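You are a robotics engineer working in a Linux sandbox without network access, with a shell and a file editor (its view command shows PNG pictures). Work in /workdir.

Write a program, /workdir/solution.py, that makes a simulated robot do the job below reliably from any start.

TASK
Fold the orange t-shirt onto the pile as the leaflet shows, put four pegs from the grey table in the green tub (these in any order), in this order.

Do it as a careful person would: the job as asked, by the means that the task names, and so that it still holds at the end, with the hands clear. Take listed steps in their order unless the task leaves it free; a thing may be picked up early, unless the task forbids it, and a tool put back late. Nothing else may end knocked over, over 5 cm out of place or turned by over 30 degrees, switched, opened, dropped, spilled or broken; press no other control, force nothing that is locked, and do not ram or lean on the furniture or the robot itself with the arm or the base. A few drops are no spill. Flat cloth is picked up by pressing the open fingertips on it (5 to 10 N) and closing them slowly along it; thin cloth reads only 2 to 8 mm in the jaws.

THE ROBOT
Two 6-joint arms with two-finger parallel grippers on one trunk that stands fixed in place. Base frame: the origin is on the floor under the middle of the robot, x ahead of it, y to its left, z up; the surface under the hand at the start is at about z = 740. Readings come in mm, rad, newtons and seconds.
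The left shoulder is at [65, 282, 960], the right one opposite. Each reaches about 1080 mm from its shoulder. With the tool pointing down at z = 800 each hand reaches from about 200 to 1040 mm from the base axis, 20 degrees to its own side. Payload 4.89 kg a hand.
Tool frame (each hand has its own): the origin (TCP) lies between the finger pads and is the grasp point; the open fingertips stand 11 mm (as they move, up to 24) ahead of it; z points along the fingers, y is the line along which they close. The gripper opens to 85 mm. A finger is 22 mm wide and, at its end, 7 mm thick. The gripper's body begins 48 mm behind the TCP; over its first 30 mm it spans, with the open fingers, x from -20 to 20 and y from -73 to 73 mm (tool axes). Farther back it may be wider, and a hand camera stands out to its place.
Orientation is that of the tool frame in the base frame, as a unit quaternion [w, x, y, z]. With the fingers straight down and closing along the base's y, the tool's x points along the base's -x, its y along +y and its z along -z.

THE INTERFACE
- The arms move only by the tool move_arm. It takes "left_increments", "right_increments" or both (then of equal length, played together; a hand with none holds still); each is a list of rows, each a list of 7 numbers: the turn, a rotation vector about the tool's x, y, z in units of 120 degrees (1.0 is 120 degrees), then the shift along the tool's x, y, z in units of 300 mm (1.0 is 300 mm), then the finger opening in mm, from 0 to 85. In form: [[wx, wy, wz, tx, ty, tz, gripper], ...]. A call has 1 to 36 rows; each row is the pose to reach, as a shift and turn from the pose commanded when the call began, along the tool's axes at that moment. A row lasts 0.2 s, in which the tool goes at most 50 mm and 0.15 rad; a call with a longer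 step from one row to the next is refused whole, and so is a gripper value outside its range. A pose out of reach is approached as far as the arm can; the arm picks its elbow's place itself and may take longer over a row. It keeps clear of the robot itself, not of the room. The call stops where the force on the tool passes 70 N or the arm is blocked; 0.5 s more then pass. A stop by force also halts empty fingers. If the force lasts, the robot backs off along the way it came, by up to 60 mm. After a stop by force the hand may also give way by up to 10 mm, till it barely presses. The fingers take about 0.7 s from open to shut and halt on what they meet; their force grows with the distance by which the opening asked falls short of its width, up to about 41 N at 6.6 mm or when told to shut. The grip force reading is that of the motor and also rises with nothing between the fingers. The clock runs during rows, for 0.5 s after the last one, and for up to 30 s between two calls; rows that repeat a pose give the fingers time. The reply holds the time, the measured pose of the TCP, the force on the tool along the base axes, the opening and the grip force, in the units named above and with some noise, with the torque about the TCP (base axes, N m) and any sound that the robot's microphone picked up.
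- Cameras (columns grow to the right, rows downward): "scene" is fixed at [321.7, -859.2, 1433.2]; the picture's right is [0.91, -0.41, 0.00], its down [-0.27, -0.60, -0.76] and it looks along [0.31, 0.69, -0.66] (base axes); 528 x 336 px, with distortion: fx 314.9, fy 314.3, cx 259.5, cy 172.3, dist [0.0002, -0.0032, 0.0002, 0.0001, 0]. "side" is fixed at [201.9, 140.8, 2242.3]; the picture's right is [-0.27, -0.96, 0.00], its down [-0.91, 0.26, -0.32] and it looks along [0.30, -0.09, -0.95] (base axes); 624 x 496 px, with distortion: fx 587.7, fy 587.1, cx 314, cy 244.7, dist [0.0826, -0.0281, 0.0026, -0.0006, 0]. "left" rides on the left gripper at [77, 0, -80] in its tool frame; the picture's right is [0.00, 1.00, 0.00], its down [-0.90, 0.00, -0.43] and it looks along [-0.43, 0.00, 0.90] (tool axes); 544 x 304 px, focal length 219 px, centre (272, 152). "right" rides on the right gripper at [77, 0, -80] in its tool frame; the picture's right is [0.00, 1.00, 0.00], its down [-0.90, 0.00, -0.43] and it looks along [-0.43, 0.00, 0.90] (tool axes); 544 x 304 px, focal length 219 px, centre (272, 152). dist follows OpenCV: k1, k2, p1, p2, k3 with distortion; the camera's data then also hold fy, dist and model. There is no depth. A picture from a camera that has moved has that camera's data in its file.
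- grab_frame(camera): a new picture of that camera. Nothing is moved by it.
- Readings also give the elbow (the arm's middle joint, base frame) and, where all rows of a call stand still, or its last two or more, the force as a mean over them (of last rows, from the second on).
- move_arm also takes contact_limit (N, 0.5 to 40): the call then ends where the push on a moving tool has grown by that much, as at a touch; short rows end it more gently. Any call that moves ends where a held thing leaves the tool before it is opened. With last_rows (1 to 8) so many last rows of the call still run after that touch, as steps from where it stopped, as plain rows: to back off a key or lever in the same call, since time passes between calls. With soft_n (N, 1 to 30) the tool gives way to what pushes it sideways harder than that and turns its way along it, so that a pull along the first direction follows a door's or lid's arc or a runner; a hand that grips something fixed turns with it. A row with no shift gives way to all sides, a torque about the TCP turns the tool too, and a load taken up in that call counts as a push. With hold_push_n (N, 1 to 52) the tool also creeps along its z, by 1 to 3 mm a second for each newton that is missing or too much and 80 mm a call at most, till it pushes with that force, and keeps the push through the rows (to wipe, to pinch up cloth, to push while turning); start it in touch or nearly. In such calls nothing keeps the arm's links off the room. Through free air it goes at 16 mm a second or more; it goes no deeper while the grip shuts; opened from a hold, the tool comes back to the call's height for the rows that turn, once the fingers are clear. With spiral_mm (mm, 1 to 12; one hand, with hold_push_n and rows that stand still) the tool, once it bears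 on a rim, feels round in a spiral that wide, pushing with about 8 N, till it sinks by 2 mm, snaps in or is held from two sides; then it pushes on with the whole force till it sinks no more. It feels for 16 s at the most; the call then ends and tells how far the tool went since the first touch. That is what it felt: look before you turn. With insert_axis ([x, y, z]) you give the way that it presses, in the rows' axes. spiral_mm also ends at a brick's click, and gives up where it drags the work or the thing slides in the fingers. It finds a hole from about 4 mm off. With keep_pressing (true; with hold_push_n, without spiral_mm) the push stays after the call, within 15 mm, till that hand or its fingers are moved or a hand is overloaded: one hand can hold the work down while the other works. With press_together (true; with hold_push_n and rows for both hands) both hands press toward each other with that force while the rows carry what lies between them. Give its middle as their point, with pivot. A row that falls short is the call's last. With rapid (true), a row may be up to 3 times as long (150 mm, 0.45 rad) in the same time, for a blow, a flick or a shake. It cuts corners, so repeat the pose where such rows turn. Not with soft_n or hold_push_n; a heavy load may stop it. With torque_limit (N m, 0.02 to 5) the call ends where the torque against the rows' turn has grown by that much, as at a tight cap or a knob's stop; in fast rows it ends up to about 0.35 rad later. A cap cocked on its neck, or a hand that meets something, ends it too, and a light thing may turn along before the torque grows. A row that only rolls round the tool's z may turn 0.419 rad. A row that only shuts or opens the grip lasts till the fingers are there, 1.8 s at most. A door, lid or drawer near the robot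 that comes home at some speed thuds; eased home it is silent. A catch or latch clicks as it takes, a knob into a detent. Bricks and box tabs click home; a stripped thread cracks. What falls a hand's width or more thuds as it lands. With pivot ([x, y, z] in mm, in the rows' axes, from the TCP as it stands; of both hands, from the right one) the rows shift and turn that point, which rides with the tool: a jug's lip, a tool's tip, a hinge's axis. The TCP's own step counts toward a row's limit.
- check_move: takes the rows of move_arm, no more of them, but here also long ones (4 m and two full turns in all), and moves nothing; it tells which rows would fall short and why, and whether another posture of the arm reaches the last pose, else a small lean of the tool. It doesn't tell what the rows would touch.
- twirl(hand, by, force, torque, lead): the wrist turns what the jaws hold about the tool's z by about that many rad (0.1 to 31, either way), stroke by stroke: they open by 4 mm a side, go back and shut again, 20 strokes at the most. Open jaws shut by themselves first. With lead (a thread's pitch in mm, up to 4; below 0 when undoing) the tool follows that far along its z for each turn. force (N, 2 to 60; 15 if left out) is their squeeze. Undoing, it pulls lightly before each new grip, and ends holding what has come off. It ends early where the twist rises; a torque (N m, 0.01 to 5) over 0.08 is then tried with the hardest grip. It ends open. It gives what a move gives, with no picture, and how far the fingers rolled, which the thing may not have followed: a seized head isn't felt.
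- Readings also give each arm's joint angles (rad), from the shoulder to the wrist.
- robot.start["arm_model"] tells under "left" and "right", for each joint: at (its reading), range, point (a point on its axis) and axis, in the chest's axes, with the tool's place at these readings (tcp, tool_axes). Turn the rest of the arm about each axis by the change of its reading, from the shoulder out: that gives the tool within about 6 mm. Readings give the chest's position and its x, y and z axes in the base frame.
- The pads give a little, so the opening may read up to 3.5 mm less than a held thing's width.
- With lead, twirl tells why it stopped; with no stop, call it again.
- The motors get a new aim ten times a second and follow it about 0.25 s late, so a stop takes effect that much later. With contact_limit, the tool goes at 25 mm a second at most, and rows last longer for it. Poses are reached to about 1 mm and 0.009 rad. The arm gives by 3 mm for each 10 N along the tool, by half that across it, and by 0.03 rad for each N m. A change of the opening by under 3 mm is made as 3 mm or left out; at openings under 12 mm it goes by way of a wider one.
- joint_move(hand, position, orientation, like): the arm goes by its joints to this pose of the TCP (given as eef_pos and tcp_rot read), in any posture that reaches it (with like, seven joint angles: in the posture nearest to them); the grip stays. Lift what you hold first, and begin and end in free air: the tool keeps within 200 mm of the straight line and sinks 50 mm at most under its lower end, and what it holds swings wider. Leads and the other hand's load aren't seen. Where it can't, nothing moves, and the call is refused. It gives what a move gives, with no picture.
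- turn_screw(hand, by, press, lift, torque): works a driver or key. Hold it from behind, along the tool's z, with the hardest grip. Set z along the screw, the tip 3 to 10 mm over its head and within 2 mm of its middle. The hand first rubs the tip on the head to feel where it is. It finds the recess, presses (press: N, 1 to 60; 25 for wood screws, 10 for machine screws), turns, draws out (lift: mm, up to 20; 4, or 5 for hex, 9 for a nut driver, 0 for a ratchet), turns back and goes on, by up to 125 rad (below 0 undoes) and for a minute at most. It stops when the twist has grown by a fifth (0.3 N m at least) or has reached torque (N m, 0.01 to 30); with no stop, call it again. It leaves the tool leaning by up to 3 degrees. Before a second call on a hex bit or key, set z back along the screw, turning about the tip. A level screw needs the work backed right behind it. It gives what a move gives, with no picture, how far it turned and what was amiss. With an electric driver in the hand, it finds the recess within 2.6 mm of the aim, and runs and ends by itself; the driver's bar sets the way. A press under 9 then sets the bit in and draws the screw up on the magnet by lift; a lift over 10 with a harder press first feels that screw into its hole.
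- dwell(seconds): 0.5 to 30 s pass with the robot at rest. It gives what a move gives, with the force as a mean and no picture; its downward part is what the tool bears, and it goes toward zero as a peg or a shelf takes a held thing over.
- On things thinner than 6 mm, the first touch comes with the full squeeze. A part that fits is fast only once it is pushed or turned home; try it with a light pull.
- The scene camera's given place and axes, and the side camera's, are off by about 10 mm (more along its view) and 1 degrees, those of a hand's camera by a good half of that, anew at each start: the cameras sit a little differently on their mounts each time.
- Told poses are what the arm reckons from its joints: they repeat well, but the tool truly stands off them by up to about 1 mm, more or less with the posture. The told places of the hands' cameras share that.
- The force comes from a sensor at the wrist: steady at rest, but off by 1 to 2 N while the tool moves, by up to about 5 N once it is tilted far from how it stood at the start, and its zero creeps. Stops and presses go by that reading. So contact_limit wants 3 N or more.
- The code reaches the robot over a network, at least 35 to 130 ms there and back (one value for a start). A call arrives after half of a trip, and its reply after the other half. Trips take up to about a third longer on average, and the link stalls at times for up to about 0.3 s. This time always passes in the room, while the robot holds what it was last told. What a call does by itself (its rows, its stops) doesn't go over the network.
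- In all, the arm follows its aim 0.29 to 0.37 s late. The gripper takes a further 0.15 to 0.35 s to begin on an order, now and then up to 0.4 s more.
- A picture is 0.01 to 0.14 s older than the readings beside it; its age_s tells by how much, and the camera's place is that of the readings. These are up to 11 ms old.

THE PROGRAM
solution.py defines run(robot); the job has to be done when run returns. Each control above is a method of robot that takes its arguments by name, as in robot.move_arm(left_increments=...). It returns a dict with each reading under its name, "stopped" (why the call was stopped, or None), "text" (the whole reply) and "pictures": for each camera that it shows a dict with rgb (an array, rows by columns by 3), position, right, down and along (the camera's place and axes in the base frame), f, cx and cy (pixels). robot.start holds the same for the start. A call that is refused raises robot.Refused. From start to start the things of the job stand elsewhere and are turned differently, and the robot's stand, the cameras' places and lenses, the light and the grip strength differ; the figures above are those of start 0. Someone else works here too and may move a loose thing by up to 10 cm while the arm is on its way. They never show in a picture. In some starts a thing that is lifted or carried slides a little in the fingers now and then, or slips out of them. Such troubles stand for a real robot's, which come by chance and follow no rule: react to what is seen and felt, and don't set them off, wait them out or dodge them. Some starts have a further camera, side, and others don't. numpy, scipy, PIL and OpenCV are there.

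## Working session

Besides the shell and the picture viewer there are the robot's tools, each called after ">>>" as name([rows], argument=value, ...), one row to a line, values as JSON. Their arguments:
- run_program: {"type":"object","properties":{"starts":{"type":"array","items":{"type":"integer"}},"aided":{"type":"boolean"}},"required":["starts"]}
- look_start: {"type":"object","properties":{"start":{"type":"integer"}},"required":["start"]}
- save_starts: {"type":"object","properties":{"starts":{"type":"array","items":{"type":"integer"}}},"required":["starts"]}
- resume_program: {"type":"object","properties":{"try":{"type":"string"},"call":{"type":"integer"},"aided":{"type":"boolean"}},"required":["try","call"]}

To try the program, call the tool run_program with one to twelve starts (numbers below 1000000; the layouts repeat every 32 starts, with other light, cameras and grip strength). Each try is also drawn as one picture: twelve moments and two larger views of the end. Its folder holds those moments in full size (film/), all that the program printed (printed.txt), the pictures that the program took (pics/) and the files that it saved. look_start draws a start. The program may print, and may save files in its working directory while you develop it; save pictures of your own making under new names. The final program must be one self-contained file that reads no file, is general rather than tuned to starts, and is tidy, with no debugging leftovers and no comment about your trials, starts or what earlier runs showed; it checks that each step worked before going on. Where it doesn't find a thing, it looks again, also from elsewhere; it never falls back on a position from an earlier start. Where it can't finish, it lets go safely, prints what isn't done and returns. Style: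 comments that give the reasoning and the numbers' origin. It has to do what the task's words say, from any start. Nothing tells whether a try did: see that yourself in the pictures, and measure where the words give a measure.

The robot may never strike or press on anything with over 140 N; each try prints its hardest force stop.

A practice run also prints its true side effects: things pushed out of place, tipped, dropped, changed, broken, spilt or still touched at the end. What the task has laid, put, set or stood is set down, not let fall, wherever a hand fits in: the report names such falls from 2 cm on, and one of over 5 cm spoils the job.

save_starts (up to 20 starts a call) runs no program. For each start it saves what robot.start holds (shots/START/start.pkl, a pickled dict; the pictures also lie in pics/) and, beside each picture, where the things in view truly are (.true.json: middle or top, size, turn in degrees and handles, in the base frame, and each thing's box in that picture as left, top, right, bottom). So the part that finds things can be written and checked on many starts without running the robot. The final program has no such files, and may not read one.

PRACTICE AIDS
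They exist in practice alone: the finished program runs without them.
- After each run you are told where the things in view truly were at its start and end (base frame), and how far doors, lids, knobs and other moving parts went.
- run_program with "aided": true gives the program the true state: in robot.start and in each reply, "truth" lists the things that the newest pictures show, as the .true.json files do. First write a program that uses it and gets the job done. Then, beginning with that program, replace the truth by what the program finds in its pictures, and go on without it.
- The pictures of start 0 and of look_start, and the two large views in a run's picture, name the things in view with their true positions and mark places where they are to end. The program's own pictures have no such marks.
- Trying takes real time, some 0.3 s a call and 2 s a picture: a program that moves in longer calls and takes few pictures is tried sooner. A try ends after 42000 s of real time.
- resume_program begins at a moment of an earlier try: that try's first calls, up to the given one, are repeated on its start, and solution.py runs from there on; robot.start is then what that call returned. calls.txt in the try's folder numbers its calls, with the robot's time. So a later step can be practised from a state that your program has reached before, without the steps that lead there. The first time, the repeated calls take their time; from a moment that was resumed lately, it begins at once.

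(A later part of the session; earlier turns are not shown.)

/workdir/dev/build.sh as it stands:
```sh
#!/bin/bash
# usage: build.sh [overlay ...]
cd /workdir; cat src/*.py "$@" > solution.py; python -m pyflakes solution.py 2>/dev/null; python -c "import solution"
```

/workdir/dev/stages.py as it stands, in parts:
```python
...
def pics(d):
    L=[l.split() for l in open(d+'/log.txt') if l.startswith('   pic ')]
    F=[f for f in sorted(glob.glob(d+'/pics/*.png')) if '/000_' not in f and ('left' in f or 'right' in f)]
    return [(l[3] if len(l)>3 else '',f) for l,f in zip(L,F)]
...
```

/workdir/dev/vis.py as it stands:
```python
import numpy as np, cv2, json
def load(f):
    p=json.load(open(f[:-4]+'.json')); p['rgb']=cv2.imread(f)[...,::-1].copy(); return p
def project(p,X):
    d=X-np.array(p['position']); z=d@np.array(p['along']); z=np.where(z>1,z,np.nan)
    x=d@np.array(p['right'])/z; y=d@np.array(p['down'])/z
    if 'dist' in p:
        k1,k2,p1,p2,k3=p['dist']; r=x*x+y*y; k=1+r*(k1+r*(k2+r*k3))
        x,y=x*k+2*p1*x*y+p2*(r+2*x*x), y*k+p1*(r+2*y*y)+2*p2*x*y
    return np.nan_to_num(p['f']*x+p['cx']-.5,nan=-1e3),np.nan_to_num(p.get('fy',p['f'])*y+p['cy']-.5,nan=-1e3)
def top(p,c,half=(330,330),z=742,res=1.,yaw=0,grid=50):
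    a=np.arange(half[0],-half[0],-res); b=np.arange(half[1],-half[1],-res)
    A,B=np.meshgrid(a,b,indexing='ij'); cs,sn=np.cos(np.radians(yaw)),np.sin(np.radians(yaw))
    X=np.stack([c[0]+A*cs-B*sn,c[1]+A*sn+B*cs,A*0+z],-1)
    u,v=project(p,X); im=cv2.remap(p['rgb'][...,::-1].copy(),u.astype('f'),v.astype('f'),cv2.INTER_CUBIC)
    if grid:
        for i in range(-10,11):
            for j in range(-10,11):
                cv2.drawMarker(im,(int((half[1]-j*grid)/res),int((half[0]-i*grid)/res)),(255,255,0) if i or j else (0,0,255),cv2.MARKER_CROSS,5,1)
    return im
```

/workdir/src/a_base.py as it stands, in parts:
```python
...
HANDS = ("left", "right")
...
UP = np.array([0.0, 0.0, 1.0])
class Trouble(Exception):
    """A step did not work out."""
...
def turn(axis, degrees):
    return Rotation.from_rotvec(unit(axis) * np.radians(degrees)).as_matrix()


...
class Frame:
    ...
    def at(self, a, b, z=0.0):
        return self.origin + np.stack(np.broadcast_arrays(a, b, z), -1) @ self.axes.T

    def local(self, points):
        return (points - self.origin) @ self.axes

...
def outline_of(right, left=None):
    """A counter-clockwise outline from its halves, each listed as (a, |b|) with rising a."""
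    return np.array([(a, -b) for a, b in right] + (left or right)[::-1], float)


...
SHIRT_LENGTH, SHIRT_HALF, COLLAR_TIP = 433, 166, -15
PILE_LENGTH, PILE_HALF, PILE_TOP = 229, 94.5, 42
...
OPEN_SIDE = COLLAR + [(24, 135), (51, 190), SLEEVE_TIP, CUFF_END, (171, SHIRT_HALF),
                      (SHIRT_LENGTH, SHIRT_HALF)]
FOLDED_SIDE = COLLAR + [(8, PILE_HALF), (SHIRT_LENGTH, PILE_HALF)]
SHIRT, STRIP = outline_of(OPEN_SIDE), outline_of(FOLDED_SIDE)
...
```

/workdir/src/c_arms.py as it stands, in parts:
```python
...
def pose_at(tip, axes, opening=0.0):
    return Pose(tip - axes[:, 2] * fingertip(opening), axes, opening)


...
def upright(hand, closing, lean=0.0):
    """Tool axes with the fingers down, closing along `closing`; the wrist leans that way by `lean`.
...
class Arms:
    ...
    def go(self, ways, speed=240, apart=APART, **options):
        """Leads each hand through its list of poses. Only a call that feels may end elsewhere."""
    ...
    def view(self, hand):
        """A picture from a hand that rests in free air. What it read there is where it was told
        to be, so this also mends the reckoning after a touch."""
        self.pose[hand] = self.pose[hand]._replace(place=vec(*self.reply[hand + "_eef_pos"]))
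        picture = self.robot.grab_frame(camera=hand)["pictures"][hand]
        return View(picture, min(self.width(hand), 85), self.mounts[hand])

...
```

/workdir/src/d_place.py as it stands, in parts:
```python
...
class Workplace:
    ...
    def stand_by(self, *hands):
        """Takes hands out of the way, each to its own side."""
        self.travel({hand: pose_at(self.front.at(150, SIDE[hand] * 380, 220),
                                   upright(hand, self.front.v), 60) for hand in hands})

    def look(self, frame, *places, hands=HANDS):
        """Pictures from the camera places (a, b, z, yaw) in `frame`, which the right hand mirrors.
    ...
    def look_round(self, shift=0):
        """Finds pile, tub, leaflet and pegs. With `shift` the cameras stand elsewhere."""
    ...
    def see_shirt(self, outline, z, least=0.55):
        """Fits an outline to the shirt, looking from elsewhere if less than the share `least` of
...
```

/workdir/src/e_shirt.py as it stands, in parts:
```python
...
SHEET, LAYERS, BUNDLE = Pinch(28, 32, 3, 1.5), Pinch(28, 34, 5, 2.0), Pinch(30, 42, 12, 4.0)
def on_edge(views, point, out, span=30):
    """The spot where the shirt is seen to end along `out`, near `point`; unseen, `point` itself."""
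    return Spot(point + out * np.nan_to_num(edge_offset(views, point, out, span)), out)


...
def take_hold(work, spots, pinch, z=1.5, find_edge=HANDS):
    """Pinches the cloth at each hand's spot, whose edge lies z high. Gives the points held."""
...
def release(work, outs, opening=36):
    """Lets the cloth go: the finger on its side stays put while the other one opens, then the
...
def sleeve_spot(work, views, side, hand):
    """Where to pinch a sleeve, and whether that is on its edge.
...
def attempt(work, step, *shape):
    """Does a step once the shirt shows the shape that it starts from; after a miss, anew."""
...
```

View /tmp/a.png

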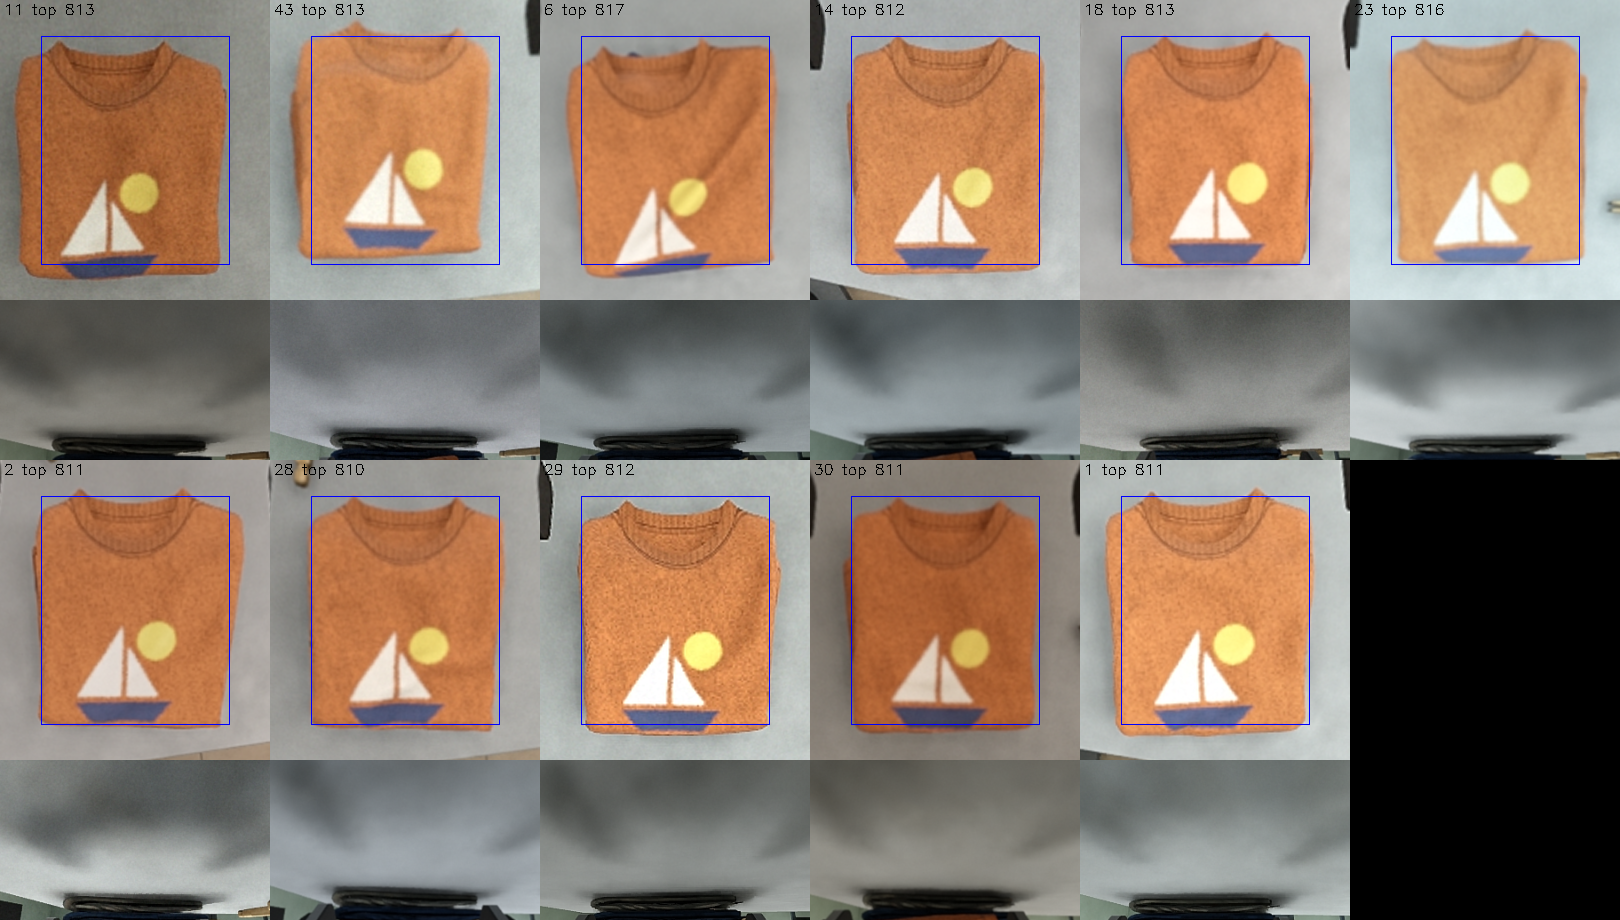

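```bash
cd /workdir; sed -n 128,136p runs/029_start18/log.txt | cut -c1-220; sed -n 176,230p runs/029_start18/log.txt | cut -c1-200; ls runs/029_start18/pics | sed -n 100,150p | tr '\n' ' '; cat dev/replay.py; cat dev/stages.py | head -30
```

```text
226.1 3454s move_peg.put_in_tub.set_down l tip[545 401   4] err[0.5 0.1 6.9] w16.1 f[1 0 1] stopped in row 2 (left hand): the force on the tool changed by as much as was asked; the commanded pose now lies on the row's li
229.2 3464s move_peg.put_in_tub.set_down l tip[545 401 110] err[0.1 0.6 0.1] w25.9 f[0 0 0]  
232.8 3472s move_peg.stand_by.travel.travel l tip[570 396 220] err[0.2 0.1 0. ] w60.0 f[ 1  0 -1]  
236.2 3480s move_peg.pass_on.pick_peg.travel.travel r tip[1058 -406   66] err[ 0.8  0.2 -0.6] w60.4 f[-1  0  0]  
   pic 54 right move_peg.pass_on.pick_peg
238.0 3485s let_go l tip[570 396 220] err[ 0.3  0.1 -0.1] w60.0 f[ 1  0 -1]  
239.7 3488s let_go r tip[1059 -405  150] err[ 0.   0.  -0.6] w60.4 f[-1  0  0]  
243.3 3497s look_round.look.travel.travel l tip[498 372 365] err[ 0.1  1.1 -0. ] w85.2 f[ 1 -1 -1] r tip[ 535 -347  365] err[ 0.1 -1.4  0.3] w84.8 f[-1  0  0]  
   pic 55 left look_round.look
310.5 3777s look_round.look.travel.travel l tip[974 457 365] err[-0.8 -0.8  1.6] w84.8 f[0 0 0] r tip[1018 -382  365] err[-0.4  1.  -0.4] w84.8 f[-1  0  0]  
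   pic 70 left look_round.look
   pic 71 right look_round.look
313.2 3786s look_round.look.travel.travel l tip[938 174 365] err[-1.  -0.   0.7] w84.8 f[2 0 0] r tip[ 953 -105  365] err[-0.5  0.2 -0.7] w84.8 f[-1 -1  0]  
   pic 72 left look_round.look
   pic 73 right look_round.look
317.7 3802s stand_by.travel.travel l tip[570 396 220] err[ 0.8  0.8 -1.7] w60.0 f[ 2 -1  0] r tip[ 610 -363  220] err[ 0.8 -1.9  1.7] w60.4 f[-1  0  0]  
319.6 3807s move_peg.stand_by.travel.travel l tip[570 396 220] err[ 0.9  0.7 -1.7] w60.0 f[ 2 -1  0]  
322.5 3814s move_peg.pass_on.pick_peg.travel.travel r tip[ 883 -580   76] err[ 1.6 -1.8  2.6] w60.4 f[-1  0  1]  
   pic 74 right move_peg.pass_on.pick_peg
324.1 3820s move_peg.pass_on.pick_peg r tip[ 889 -580   24] err[-1.2 -0.1 -0.7] w40.4 f[-1  0  1]  
325.7 3823s move_peg.pass_on.pick_peg r tip[ 888 -581    2] err[-1.  -0.1 -0.4] w40.4 f[-1  0  1]  
327.8 3831s move_peg.pass_on.pick_peg r tip[ 888 -581    0] err[0.  0.  0.2] w16.1 f[-1  0  1]  
328.9 3835s move_peg.pass_on.pick_peg r tip[ 888 -580   45] err[-0.  -0.2  0.4] w16.1 f[-1 -1  0]  
336.2 3868s move_peg.pass_on.carry_peg.travel r tip[564 -86  15] err[0.3 0.2 1.2] w16.1 f[-1  0  1]  
337.9 3878s move_peg.pass_on.set_down r tip[564 -85   0] err[0.2 0.4 6.1] w16.1 f[0 0 1] stopped in row 1 (right hand): the force on the tool changed by as much as was asked; the commanded pose now li
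340.6 3886s move_peg.pass_on.set_down r tip[564 -85 110] err[ 0.6 -1.  -0. ] w25.9 f[-1  0  0]  
343.4 3893s move_peg.pass_on.stand_by.travel.travel r tip[ 610 -363  220] err[ 1.3 -0.8 -0.5] w60.4 f[-1  0  0]  
347.1 3904s move_peg.put_in_tub.pick_peg.travel.travel l tip[565 -85  76] err[-0.1 -0.4  0.4] w60.0 f[1 0 0]  
   pic 75 left move_peg.put_in_tub.pick_peg
348.8 3910s move_peg.put_in_tub.pick_peg l tip[566 -83  24] err[-0.   0.   0.1] w40.0 f[0 0 0]  
350.4 3915s move_peg.put_in_tub.pick_peg l tip[566 -84   2] err[ 0.1 -0.1 -0.2] w40.0 f[1 0 0]  
352.5 3923s move_peg.put_in_tub.pick_peg l tip[566 -84   0] err[0.  0.  0.1] w16.1 f[1 0 0]  
353.6 3929s move_peg.put_in_tub.pick_peg l tip[566 -83  45] err[-0.1 -0.  -0.1] w16.1 f[ 1  0 -1]  
359.2 3955s move_peg.put_in_tub.carry_peg.travel l tip[556 426  85] err[0.8 0.5 1.6] w16.1 f[1 0 0]  
   pic 76 left move_peg.put_in_tub
360.3 3962s move_peg.put_in_tub l tip[559 424  67] err[-0.1 -0.8 -0.1] w16.1 f[ 1  0 -1]  
363.2 3977s move_peg.put_in_tub.set_down l tip[559 424  20] err[ 0.6 -0.6  7.1] w16.1 f[2 1 0] stopped in row 2 (left hand): the force on the tool changed by as much as was asked; the commanded pose n
365.7 3987s move_peg.put_in_tub.set_down l tip[559 424 110] err[-0.2  0.2  0.2] w25.9 f[ 1  0 -1]  
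368.1 3994s look_round.look.travel.travel l tip[592 477 365] err[-0.9 -0.4  0.3] w85.2 f[ 1 -1 -1] r tip[ 640 -442  365] err[ 2.6 -0.9 -0.8] w85.2 f[-1  0  1]  
   pic 77 left look_round.look
   pic 78 right look_round.look
371.1 4005s look_round.look.travel.travel l tip[802 488 365] err[ 0.3 -0.3  0.6] w85.2 f[ 1 -1  0] r tip[ 850 -431  365] err[ 0.2  0.9 -1.9] w85.2 f[-1  0  0]  
   pic 79 left look_round.look
   pic 80 right look_round.look
373.9 4016s look_round.look.travel.travel l tip[1012  499  365] err[-0.  -0.4 -0.3] w85.2 f[ 1  1 -1] r tip[1060 -420  365] err[-0.6  0.2 -2.1] w85.2 f[-1 -1  0]  
   pic 81 left look_round.look
   pic 82 right look_round.look
376.7 4027s look_round.look.travel.travel l tip[976 217 365] err[-0.   0.2 -0.1] w85.2 f[1 1 0] r tip[ 995 -143  365] err[-0.6  0.4  1.7] w85.2 f[-1 -1  0]  
   pic 83 left look_round.look
   pic 84 right look_round.look
381.0 4043s stand_by.travel.travel l tip[570 396 220] err[-0.6  0.5 -0.2] w60.0 f[1 0 0] r tip[ 610 -363  220] err[-0.  -1.   2.1] w60.4 f[-1  0  0]  
383.2 4050s let_go l tip[570 396 220] err[-0.2  0.5 -0.2] w60.0 f[1 0 0]  
384.7 4056s let_go r tip[ 610 -363  220] err[ 0.3 -1.1  2.2] w60.4 f[-1  0  0]  
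386.6 4062s look_round.look.travel.travel l tip[554 435 365] err[ 0.1  0.8 -0. ] w84.8 f[ 1 -1  0] r tip[ 598 -404  365] err[ 1.1 -1.   2.4] w85.2 f[-1  0  0]  
   pic 85 left look_round.look
   pic 86 right look_round.look
389.6 4073s look_round.look.travel.travel l tip[764 446 365] err[-0.2 -0.2  0.5] w84.8 f[1 0 0] r tip[ 808 -393  365] err[ 0.1 -0.1 -1.1] w85.2 f[-1  0  0]  
   pic 87 left look_round.look
   pic 88 right look_round.look
392.6 4083s look_round.look.travel.travel l tip[974 457 365] err[-0.1 -0.2  0.3] w84.8 f[ 1  0 -2] r tip[1018 -382  365] err[-0.4  1.5 -1.3] w85.2 f[-1 -1  0]  
   pic 89 left look_round.look
   pic 90 right look_round.look
395.4 4093s look_round.look.travel.travel l tip[938 174 365] err[ 0.1 -0.7 -0.6] w84.8 f[2 1 0] r tip[ 953 -105  365] err[-0.4 -0.2  1. ] w85.2 f[-1 -1  0]  
   pic 91 left look_round.look
122_left.png 123_right.json 123_right.png 125_left.json 125_left.png 126_right.json 126_right.png 130_left.json 130_left.png 137_left.json 137_left.png 143_left.json 143_left.png 150_left.json 150_left.png 157_right.json 157_right.png 161_left.json 161_left.png 162_right.json 162_right.png 164_left.json 164_left.png 165_right.json 165_right.png 168_left.json 168_left.png 169_right.json 169_right.png 171_left.json 171_left.png 172_right.json 172_right.png 176_right.json 176_right.png 188_left.json 188_left.png 195_left.json 195_left.png 200_left.json 200_left.png 201_right.json 201_right.png 203_left.json 203_left.png 204_right.json 204_right.png 206_left.json 206_left.png 207_right.json 207_right.png import sys; sys.path[:0]=['/workdir','/workdir/dev']
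import solution as S, vis, numpy as np
from stages import pics
class Run:
    def __init__(s,d):
        s.P=pics(d); f=[(('left' if 'left' in f else 'right'),S.View(vis.load(f),85)) for w,f in s.P if w.startswith('find_shirt')]
        sh,_=S.find_outline([v for _,v in f[-8:-6]],'orange',S.SHIRT,1.5); s.shirt,s.mounts=S.calibrate(f[-6:],sh); s.front=s.shirt.moved(433,0,180)
    def views(s,key,opening=85):
        return [S.View(vis.load(f),opening,s.mounts['left' if 'left' in f else 'right']) for w,f in s.P if key in w]
import sys,glob; sys.path.insert(0,'dev')
from vis import *
# usage: stages.py out run res starts...   rows=starts, columns=views after each step
def pics(d):
    L=[l.split() for l in open(d+'/log.txt') if l.startswith('   pic ')]
    F=[f for f in sorted(glob.glob(d+'/pics/*.png')) if '/000_' not in f and ('left' in f or 'right' in f)]
    return [(l[3] if len(l)>3 else '',f) for l,f in zip(L,F)]
def centre(p,z):
    im=top(p,(600,0),(600,900),z,5,grid=0).astype(int); m=((im[...,2]-im[...,1]>45)&(im[...,2]-im[...,0]>70)).astype('u1')
    n,lab,st,c=cv2.connectedComponentsWithStats(m)
    if n<2: return (600,0)
    k=1+st[1:,4].argmax(); x,y,w,h=st[k,:4]; return (1200-5*(y+h/2),900-5*(x+w/2))
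if __name__=='__main__':
    out,run,res=sys.argv[1],sys.argv[2],float(sys.argv[3]); rows=[]
    for s in sys.argv[4:]:
        P=pics(f'runs/{run}_start{s}'); ims=[]; last=None
        for k,(w,f) in enumerate(P):
            if ('see_shirt' in w and 'left' in f) or 'misfit' in w:
                p=load(f); z=800 if 'misfit' in w else 744; small='hem' in w or 'misfit' in w
                im=top(p,centre(p,z),(270*(.6 if small else 1),(280 if 'turn' in w else 220)*(.6 if small else 1)),z,res*(.6 if small else 1),grid=0)
                im=im[:int(540/res)]; cv2.putText(im,s+' '+w[:9],(3,14),0,.45,(0,255,255),1); ims.append(im)
        if ims: rows.append(np.hstack([cv2.resize(i,(i.shape[1],int(540/res))) for i in ims]))
    W=max(r.shape[1] for r in rows); cv2.imwrite(out,np.vstack([np.pad(r,((0,0),(0,W-r.shape[1]),(0,0))) for r in rows]))
```

```bash
cd /workdir; python dev/shape.py 029 11 43 6 14 18 23 2 28 29 30 1
```

```text
11 0.62 [-9.  6.] -1.1
    strip  0.83  96  95  94  95  93  89  86 |  98  98  96  94  89  87  81 end 437 415 426 turn -2.2 [ 8. 11.]
    packet 0.87  98  99  98  97  97  97  97 | 100 101 100 101 100 101  99 end 220 -- 217 turn 0.9 [9. 8.]
43 0.83 [-9. 11.] -1.8
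    strip  0.76  94  89  90  90  93  93  94 |  87  91  91  92  90  84  76 end 423 428 432 turn -3.1 [ 6. 20.]
    packet 0.82  93  94  94  95  95  93  93 |  92  93  93  95  96  93  94 end 219 -- 217 turn -3.9 [15. 23.]
6 0.8 [ -6. -26.] 1.1
    strip  0.96  96  95  94  96  95  93  91 |  99  96  94  96  96  92  88 end 434 429 433 turn -0.4 [ 4. -0.]
    packet 0.85  95  96  97  98  97  97  94 |  98  97  96  97  97  98  98 end 216 -- 216 turn -0.4 [10. -1.]
14 0.98 [-7. -5.] 0.4
    strip  0.76  93  93  90  92  93  93  94 |  90  93  94  94  89  83  75 end 423 420 432 turn -1.5 [14.  6.]
    packet 0.85  93  96  96  95  95  95  95 |  94  93  94  95  96  96  97 end 220 -- 220 turn -2.5 [ 4. 10.]
18 0.95 [-6. -5.] 0.4
    strip  0.8  90  91  88  90  90  90  90 |  83  88  89  90  91  91  87 end 424 -- 428 turn -0.8 [13.  7.]
    packet 0.76  89  92  94  93  92  92  92 |  89  92  92  93  92  91  89 end -- -- 221 turn -2.6 [ 2. 11.]
23 0.97 [ -8. -18.] 0.0
    strip  0.83  83  87  88  91  93  93  92 |  89  90  90  93  94  91  90 end 433 -- 427 turn -2.5 [ 7. 10.]
    packet 0.76  88  94  94  94  94  93  92 |  92  92  93  94  93  94  95 end 210 -- 215 turn -1.8 [-3. 10.]
2 0.99 [-6. -1.] 0.3
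    strip  0.8  97  96  92  94  94  89  92 |  98  97  94  93  91  87  75 end 422 418 429 turn -1.1 [15. -1.]
    packet 0.85  97  98  97  96  95  94  94 |  99  98  98  98  97  94  92 end 221 -- 221 turn -1.9 [4. 1.]
28 0.99 [-7. 27.] -0.1
    strip  0.83  93  94  90  92  93  92  90 |  90  93  93  94  91  86  85 end 427 -- 429 turn -2.1 [13. 13.]
    packet 0.84  94  96  96  95  95  95  95 |  93  96  95  95  94  95  94 end 218 -- 223 turn -2.4 [ 6. 14.]
29 0.99 [-7. -6.] 0.4
    strip  0.75  90  91  89  93  93  92  92 |  90  93  92  92  88  81  72 end 420 -- 431 turn -2.8 [13.  9.]
    packet 0.84  90  94  95  95  95  94  95 |  93  93  93  95  95  97  96 end 221 -- 218 turn -2.2 [ 3. 11.]
30 0.99 [ -7. -10.] 0.4
    strip  0.77  91  92  90  93  94  94  91 |  88  92  93  94  89  82  72 end 420 417 428 turn -2.5 [18.  9.]
    packet 0.87  92  93  95  96  95  96  96 |  92  93  94  95  95  97  96 end 220 -- 219 turn -1.4 [ 9. 11.]
1 0.92 [-8. -4.] 0.1
    strip  0.77  94  95  92  92  92  92  97 |  94  93  94  95  91  83  74 end 418 421 427 turn -1.1 [11.  8.]
    packet 0.85  96  97  97  96  95  96  97 |  95  96  97  95  96  97  97 end 222 -- 219 turn -0.5 [13.  8.]
```

View /tmp/a.png

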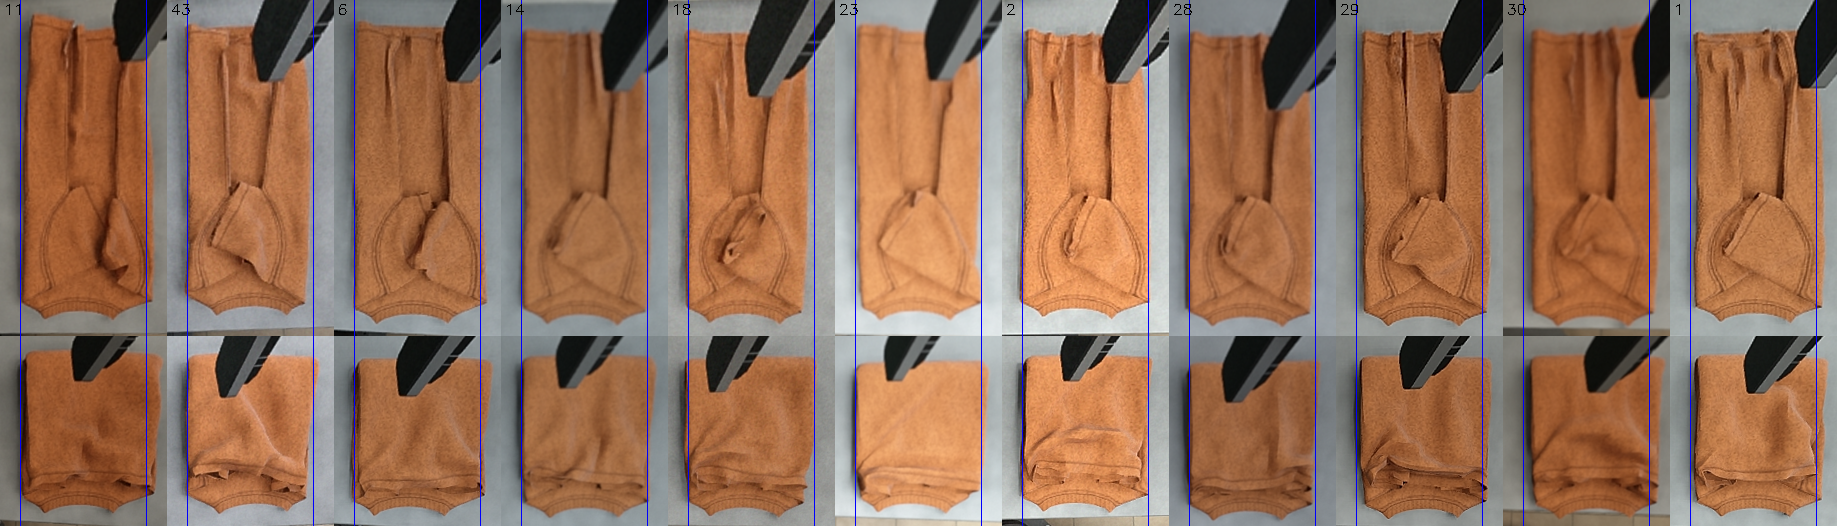

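```bash
cd /workdir; python dev/shape.py 021 3 5 7 9 13 14 17 19 20 22 25
```

```text
3 0.91 [-8. -2.] 0.1
    strip  0.77  93  94  90  93  90  93  95 |  92  94  94  94  90  83  73 end 421 -- 431 turn -1.1 [14.  6.]
    packet 0.78  91  96  95  96  94  95  96 |  94  95  95  97  96  95  94 end 225 -- 223 turn -1.1 [0. 8.]
5 0.99 [-7. -2.] 0.2
    strip  0.84  93  94  89  92  92  94  94 |  88  91  92  95  93  90  84 end 426 421 433 turn -1.3 [10.  6.]
    packet 0.87  92  95  95  95  94  94  95 |  91  95  95  93  93  95  95 end 220 -- 220 turn -4.0 [ 2. 11.]
7 0.88 [-9. 17.] -0.0
    strip  0.75  90  91  88  90  91  90  96 |  88  87  91  91  89  82  74 end 422 -- 428 turn -1.8 [13. 10.]
    packet 0.79  91  95  94  93  93  93  90 |  92  92  92  93  93  94  94 end 227 -- 223 turn -4.0 [ 5. 14.]
9 0.96 [-7. 43.] -0.4
    strip  0.82  91  93  91  92  92  91  92 |  89  92  92  94  90  86  89 end 424 -- 422 turn -0.8 [13.  3.]
    packet 0.82  91  96  97  96  95  95  95 |  92  96  96  94  94  96  96 end 222 -- 221 turn -0.6 [3. 4.]
13 0.94 [-8. 27.] -0.3
    strip  0.86  92  92  90  93  91  90  95 |  86  90  91  94  94  92  89 end 421 419 433 turn -1.4 [12.  8.]
    packet 0.78  94  95  94  94  94  94  95 |  88  94  95  95  94  95  95 end 223 -- 224 turn -4.8 [ 8. 12.]
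14 0.98 [-7. -2.] 0.1
    strip  0.83  94  94  92  93  93  94  92 |  92  94  94  95  92  88  82 end 423 -- 431 turn -1.7 [15.  4.]
    packet 0.84  94  96  96  95  95  96  97 |  93  93  96  97  96  96  97 end 222 -- 220 turn -4.5 [2. 9.]
17 1.0 [-7. 22.] -0.1
    strip  0.79  92  91  89  91  90  90  92 |  77  83  86  89  90  88  83 end 430 426 431 turn -0.3 [8. 2.]
    packet 0.82  90  92  92  92  91  92  92 |  90  93  93  92  91  90  89 end 216 -- 218 turn -1.4 [0. 7.]
19 0.98 [-6.  6.] -0.3
    strip  0.7  93  85  86  89  92  96  98 |  86  91  94  96  96  93  87 end 420 418 427 turn -2.7 [16. 17.]
    packet 0.79  98  97  96  95  95  94  93 |  93  96  96  96  94  93  95 end 221 -- 218 turn -9.6 [14. 28.]
20 0.97 [-8. 46.] 0.1
    strip  0.77  89  90  90  94  92  91  91 |  92  94  93  91  87  84  79 end 428 -- 426 turn -2.5 [13. 10.]
    packet 0.78  90  97  99  98  96  95  95 |  94  94  94  97  96  96  96 end 224 -- 219 turn -3.4 [ 4. 14.]
22 0.98 [-7. -9.] -0.8
    strip  0.83  90  91  89  93  92  90  89 |  87  91  93  93  91  89  83 end 420 418 431 turn -2.5 [14.  8.]
    packet 0.79  89  95  96  97  96  95  94 |  94  93  96  95  95  97  96 end 223 -- 217 turn -4.0 [ 4. 11.]
25 1.0 [-8.  2.] -0.5
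    strip  0.75  92  92  90  93  93  94  92 |  87  92  92  94  89  83  74 end 424 421 430 turn -1.6 [12.  6.]
    packet 0.85  90  94  96  95  94  95  95 |  92  92  94  95  94  95  95 end 219 -- 219 turn -2.4 [ 8. 11.]
```

View /tmp/a.png

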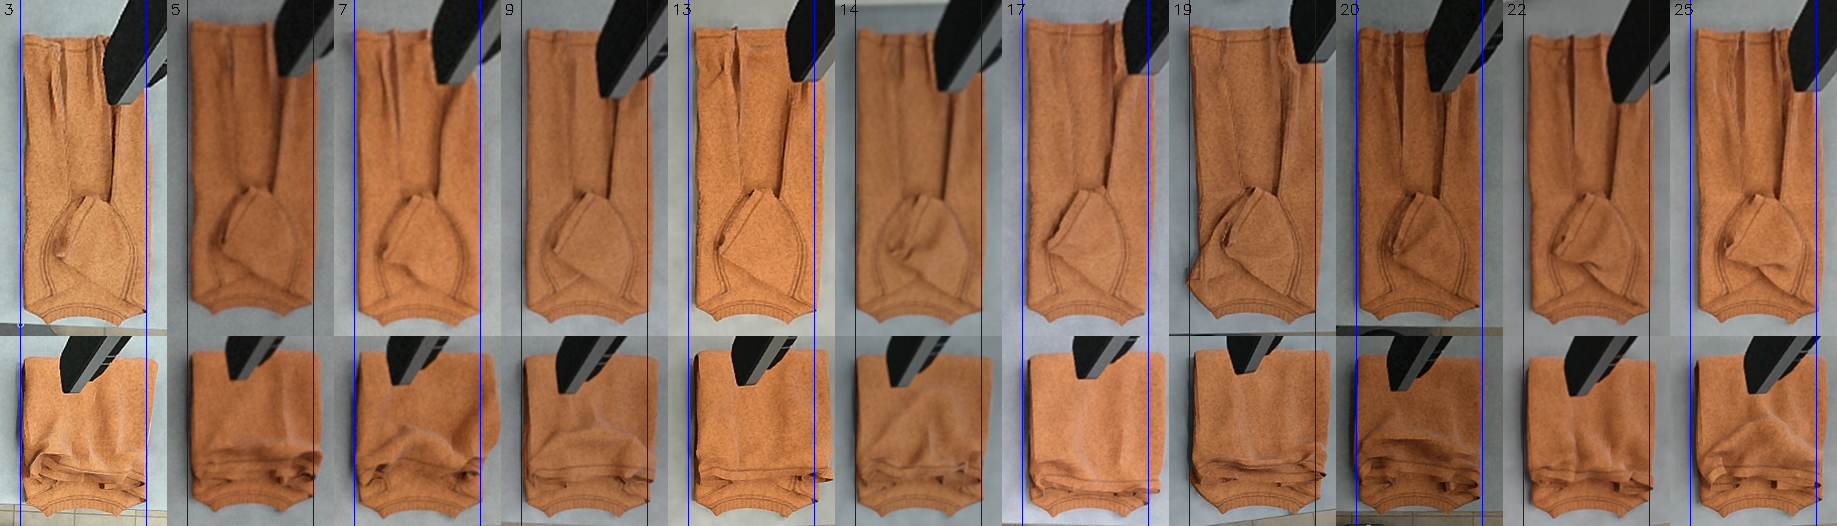

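```bash
cd /workdir; cat > /tmp/h.py <<'E'
import sys; sys.path[:0]=['/workdir','/workdir/dev']
from stages import *
rows=[]
for d in sys.argv[1:]:
    P=pics('runs/'+d)
    sel=[f for w,f in P if 'see_shirt' in w]
    ims=[]
    for f in (sel[-8],sel[-6]):
        p=load(f); ims.append(cv2.resize(cv2.imread(f)[0:200,172:472],(456,304)))
    ims+=[cv2.imread(f)[:,72:472] for w,f in P if 'fold_hem' in w and 'take_hold' in w][:2]
    rows.append(np.hstack(ims))
cv2.imwrite('/tmp/a.png',np.vstack(rows))
E
python /tmp/h.py 029_start29 029_start30 029_start6
```

```text
(no output)
```

View /tmp/a.png

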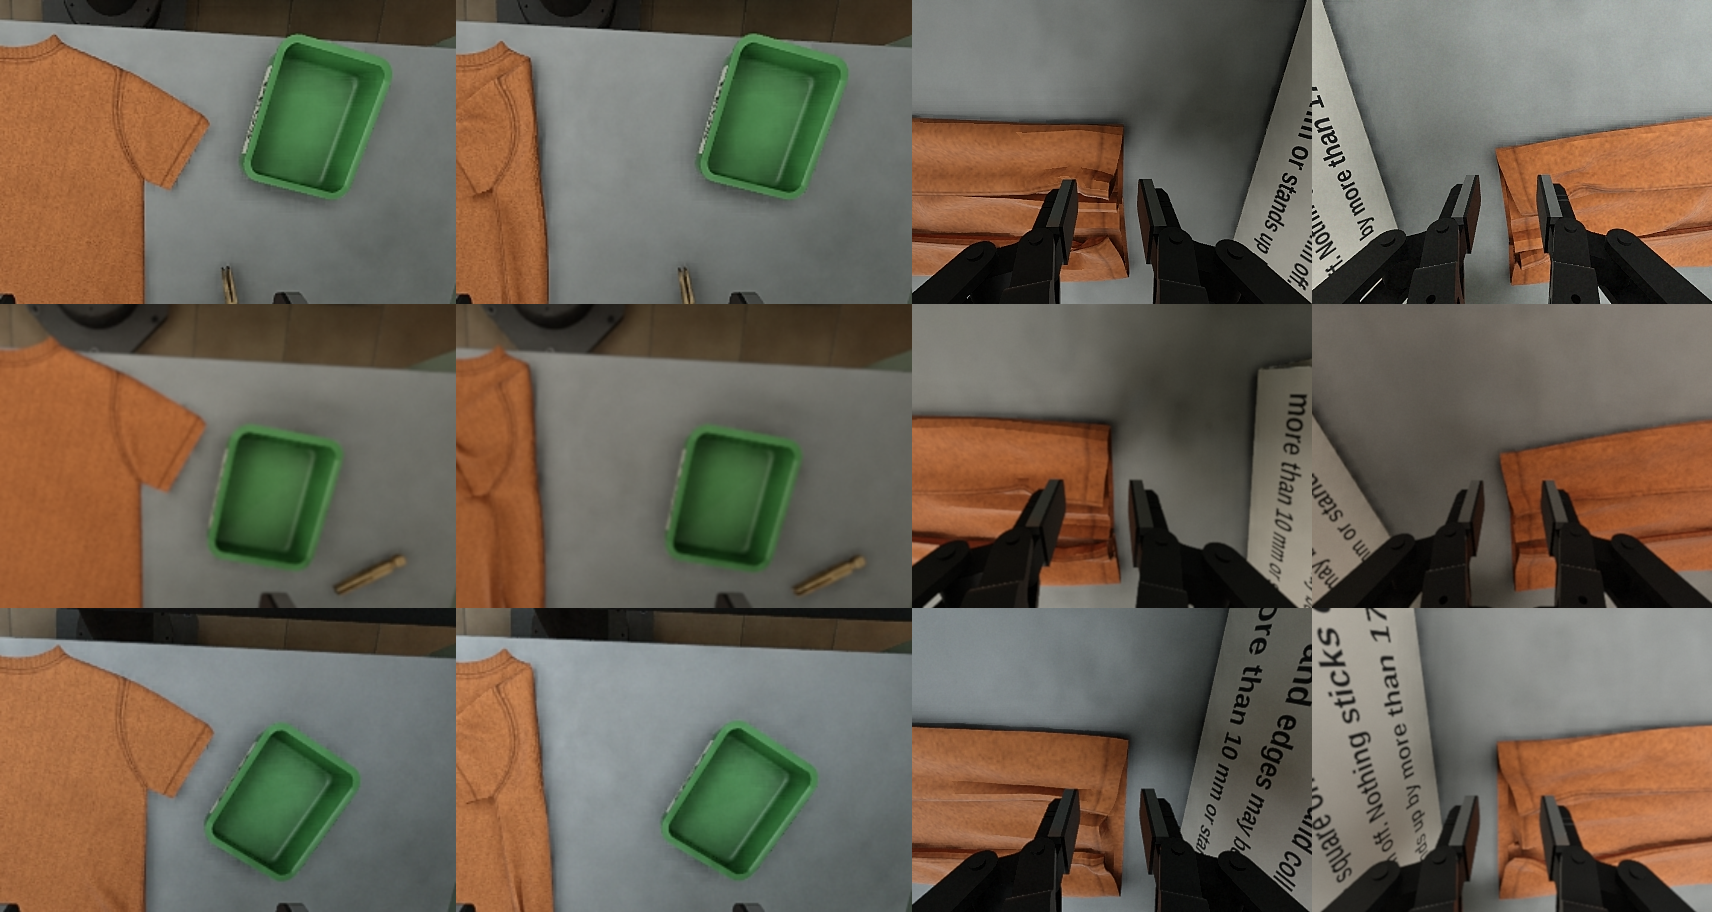

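```bash
cd /workdir; cat dev/o_flip.py; head -20 dev/o_flip2.py; grep -n "fold_side\|see_shirt\|fold_hem" runs/029_start29/log.txt | cut -c1-200 | head -40; head -5 runs/029_start29/calls.txt; cat dev/sub.py
```

```text
def fold_shirt(work):
    attempt(work, turn_face_down, SHIRT, 1.5)
    print(plan_landing(work))
    work.see_shirt(SHIRT, 1.5, 0.3)
    raise Trouble("flip only")


_pl = plan_landing
def plan_landing(work):
    f = round(work.robot.start["pictures"]["scene"]["f"], 1)
    s = {267.8: 0, 275.8: 80}.get(f, 40 if work.front.origin[1] < -200 else _pl(work)); print("shift", s, _pl(work)); return s

def fold_shirt(work):
    attempt(work, turn_face_down, SHIRT, 1.5)
    work.see_shirt(SHIRT, 1.5, 0.3)
    raise Trouble("flip only")
25:27.2 77s attempt.see_shirt.look.travel.travel l tip[512 138 376] err[ 0.2  0.1 -0.6] w85.1 f[0 1 0] r tip[ 531 -202  376] err[ 0.2 -0.1 -0.4] w85.1 f[ 0 -1 -1]  
26:   pic 17 left attempt.see_shirt.look
27:   pic 18 right attempt.see_shirt.look
37:51.9 568s attempt.see_shirt.look.travel.travel l tip[505 132 376] err[ 0.3  1.3 -3.4] w85.1 f[-1  0  0] r tip[ 523 -207  376] err[ 2.3  1.4 -3.8] w85.1 f[ 0 -1 -1]  
38:   pic 21 left attempt.see_shirt.look
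39:   pic 22 right attempt.see_shirt.look
40:53.7 578s attempt.see_shirt.look.travel.travel l tip[506 132 376] err[ 0.1  0.4 -0.1] w85.1 f[0 0 1] r tip[ 524 -207  376] err[ 0.4 -0.4  0.4] w85.1 f[ 0 -1 -1]  
41:   pic 23 left attempt.see_shirt.look
42:   pic 24 right attempt.see_shirt.look
43:57.0 592s attempt.fold_side.take_hold.travel.travel l tip[697 128  57] err[-0.3  0.   0.4] w32.4 f[-1  0  1]  
44:60.5 602s attempt.fold_side.take_hold.travel.travel r tip[416 200  57] err[-3.9 -1.   0.9] w32.4 f[0 0 0]  
45:   pic 25 right attempt.fold_side.take_hold
46:   pic 26 left attempt.fold_side.take_hold
47:62.1 631s attempt.fold_side.take_hold r tip[415 199   2] err[ 0.4  0.8 -0.6] w32.4 f[0 0 1] l tip[698 126   2] err[ 0.3  0.2 -0.2] w32.4 f[-1  0  0]  
48:65.2 759s attempt.fold_side.take_hold r tip[408 186   1] err[ 0.3  1.3 -0.2] w2.8 f[1 1 6] l tip[700 110   2] err[1.  0.2 0.1] w2.8 f[-1  2  8]  
49:69.0 892s attempt.fold_side l tip[704  27  13] err[-1.  -1.  -3.3] w2.8 f[ 0 -1  2] r tip[424 -79  13] err[ 0.1 -1.3 -3. ] w2.8 f[ 0  1 -1]  
50:71.9 940s attempt.fold_side.release l tip[706 -12 115] err[ 0.3 -0.3 -4.2] w36.1 f[0 0 0] r tip[ 446 -111  115] err[-0.2 -1.1 -3.8] w35.6 f[ 0  1 -1]  
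51:74.7 946s attempt.see_shirt.look.travel.travel l tip[506 132 376] err[ 0.8 -0.8 -2.5] w85.1 f[0 0 1] r tip[ 524 -207  376] err[ 0.4 -0.7 -3.3] w84.9 f[ 0 -1  0]  
52:   pic 27 left attempt.see_shirt.look
53:   pic 28 right attempt.see_shirt.look
54:78.0 955s attempt.fold_side.take_hold.travel.travel r tip[ 722 -183   57] err[-0.6 -0.1 -1.9] w32.4 f[0 0 1]  
55:81.7 964s attempt.fold_side.take_hold.travel.travel l tip[ 449 -287   57] err[-1.3  0.1 -0.2] w32.0 f[0 0 0]  
56:   pic 29 left attempt.fold_side.take_hold
57:   pic 30 right attempt.fold_side.take_hold
58:83.2 979s attempt.fold_side.take_hold l tip[ 448 -285    2] err[-0.2  0.1  0.3] w32.0 f[ 0 -1  0] r tip[ 722 -181    2] err[-0.4  0.1  0.3] w32.4 f[0 0 1]  
59:86.3 1071s attempt.fold_side.take_hold l tip[ 439 -273    1] err[ 0.6 -1.  -0.2] w3.9 f[ 0 -2  7] r tip[ 722 -166    1] err[ 0.7 -0.5  0.1] w2.8 f[ 0 -2  7]  
60:89.8 1199s attempt.fold_side l tip[423 -20  13] err[-1.3  1.3 -2.4] w3.7 f[ 0 -1  1] r tip[716 -88  13] err[-0.5  1.  -3.3] w2.8 f[-2 -4  0]  
61:92.7 1270s attempt.fold_side.release l tip[441  15 115] err[-0.4  1.  -2.1] w36.3 f[0 0 0] r tip[714 -49 115] err[-0.1  0.8 -3.9] w35.6 f[ 0 -2  0]  
62:95.4 1277s attempt.see_shirt.look.travel.travel l tip[512 126 376] err[-1.  -0.5 -2.3] w85.1 f[-1 -1  0] r tip[ 530 -213  376] err[ 1.  2. -2.] w85.1 f[ 0  0 -1]  
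63:   pic 31 left attempt.see_shirt.look
64:   pic 32 right attempt.see_shirt.look
65:99.3 1288s attempt.fold_hem.take_hold.travel.travel l tip[757  34  58] err[ 0.3  1.2 -0.3] w34.0 f[ 0 -1  0] r tip[ 771 -102   58] err[-1.2 -1.4 -1.8] w33.6 f[ 0 -1  0]  
66:   pic 33 left attempt.fold_hem.take_hold
67:   pic 34 right attempt.fold_hem.take_hold
68:100.9 1307s attempt.fold_hem.take_hold l tip[752  34   3] err[ 0.2  0.9 -0.1] w34.0 f[-1 -1  1] r tip[ 764 -102    3] err[-0.9 -0.  -0.2] w34.0 f[0 0 1]  
69:103.9 1403s attempt.fold_hem.take_hold l tip[736  34   3] err[0.7 0.4 1.6] w4.4 f[1 0 6] r tip[ 747 -102    3] err[0.3 0.2 1. ] w4.4 f[2 0 6]  
70:108.0 1598s attempt.fold_hem l tip[401  29  16] err[-1.  -0.1 -0.9] w3.9 f[-1 -2  1] r tip[ 393 -107   16] err[-1.7 -0.9 -1.2] w3.9 f[-1 -1  3]  
71:110.9 1711s attempt.fold_hem.release l tip[361  29 116] err[-0.7 -0.5 -1.1] w36.1 f[ 1 -1 -1] r tip[ 353 -107  116] err[-0.9 -1.2 -0.1] w36.1 f[ 0 -1  1]  
74:118.4 1732s attempt.see_shirt.look.travel.travel l tip[409 130 234] err[-0.3 -1.5 -1.3] w84.9 f[-1  0  0] r tip[ 428 -210  234] err[-0.6  0.   1.5] w85.1 f[ 0 -1 -1]  
75:   pic 36 left attempt.see_shirt.look
1 2.8 s move_arm
2 2.9 s grab_frame
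3 3.0 s grab_frame
4 4.8 s move_arm
5 4.9 s grab_frame
def sub(f,a,b):
    f='/workdir/src/'+f; s=open(f).read(); assert s.count(a)==1,(f,s.count(a),a[:80]); open(f,'w').write(s.replace(a,b))
def subdef(f,name,new):
    """replace a top-level def/class (up to the next top-level statement)"""
    import re
    f='/workdir/src/'+f; s=open(f).read(); m=re.search(r'^(def|class) '+name+r'\b.*?(?=^\S|\Z)',s,re.S|re.M); assert m,name
    tail='\n\n\n' if m.end()<len(s) else '\n'
    open(f,'w').write(s[:m.start()]+(new.strip('\n')+tail if new else '')+s[m.end():])
```

```bash
cd /workdir; python - <<'E'
import pickle
V={29:'A',30:'A',14:'B',1:'B',2:'C',25:'C',3:'D',7:'D',15:'E',20:'E',22:'F',28:'F'}
M={round(pickle.load(open(f'shots/{s}/start.pkl','rb'))['pictures']['scene']['f'],1):v for s,v in V.items()}
print(M,len(M))
open('dev/o_side.py','w').write('''

_V = %r
_P = dict(A=(1.15, 58, 40, 2), B=(0.5, 58, 40, 2), C=(0.8, 28, 40, 2), D=(1.5, 58, 40, 2), E=(0.8, 58, 40, 10), F=(1.15, 28, 15, 2))
def flap_way(shirt, side, hand, held, out, P=None):
    a, b, _ = shirt.local(held)
    high, lean, off = (0.8, 40, 2) if P is None else (P[0], P[2], P[3])
    line = PILE_HALF + off
    radius, swing = side * b - line, 2 * side * np.degrees(np.arcsin(out @ shirt.u))
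    laid = out - 2 * shirt.v * (out @ shirt.v)
    way = []
    for f in np.linspace(0, 1, 11)[1:]:
        tip = shirt.at(a, side * (line + radius * np.cos(np.pi * f)),
                       2 + high * radius * np.sin(np.pi * f) + 11 * f)
        axes = turn(np.cross(UP, laid), lean * f) @ turn(UP, swing * f) @ upright(hand, out)
        way.append(pose_at(tip, axes))
    return way, laid
def fold_side(work, views, side):
    v = _V[round(work.robot.start["pictures"]["scene"]["f"], 1)]; P = _P[v]; print(v, P)
    shirt = work.shirt
    far, near = HANDS[::side]
    flank = on_edge(views, shirt.at(SHIRT_LENGTH - P[1], side * SHIRT_HALF, 1.5), side * shirt.v)
    sleeve, at_edge = sleeve_spot(work, views, side, near)
    spots = {near: sleeve, far: flank}
    held = take_hold(work, spots, SHEET, find_edge=HANDS if at_edge else [far])
    arcs = {hand: flap_way(shirt, side, hand, held[hand], spots[hand].out, P if hand == far else None) for hand in HANDS}
    for k in (slice(0, 3), slice(3, 5), slice(5, 7), slice(7, 10)):
        work.arms.go({hand: way[k] for hand, (way, _) in arcs.items()}, speed=200)
        work.arms.view(far)
    release(work, {hand: laid for hand, (_, laid) in arcs.items()})
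    work.arms.view(far)
def fold_shirt(work):
    attempt(work, turn_face_down, SHIRT, 1.5)
    attempt(work, partial(fold_side, side=1), SHIRT, 1.5)
    attempt(work, partial(fold_side, side=-1), outline_of(OPEN_SIDE, FOLDED_SIDE), 4, 0.45)
    work.see_shirt(STRIP, 4, 0.3)
    work.stand_by("right")
    work.look(work.shirt, (300, 0, 260, 0), hands=["left"])
    raise Trouble("sides only")
def _nolook(self):
    self.look_round(0)
''' % M)
E
dev/build.sh dev/o_log.py dev/o_side.py
```

```text
{305.8: 'A', 290.1: 'A', 362.1: 'B', 456.4: 'F', 382.2: 'C', 321.4: 'C', 347.0: 'D', 364.4: 'E', 439.2: 'F'} 9
```

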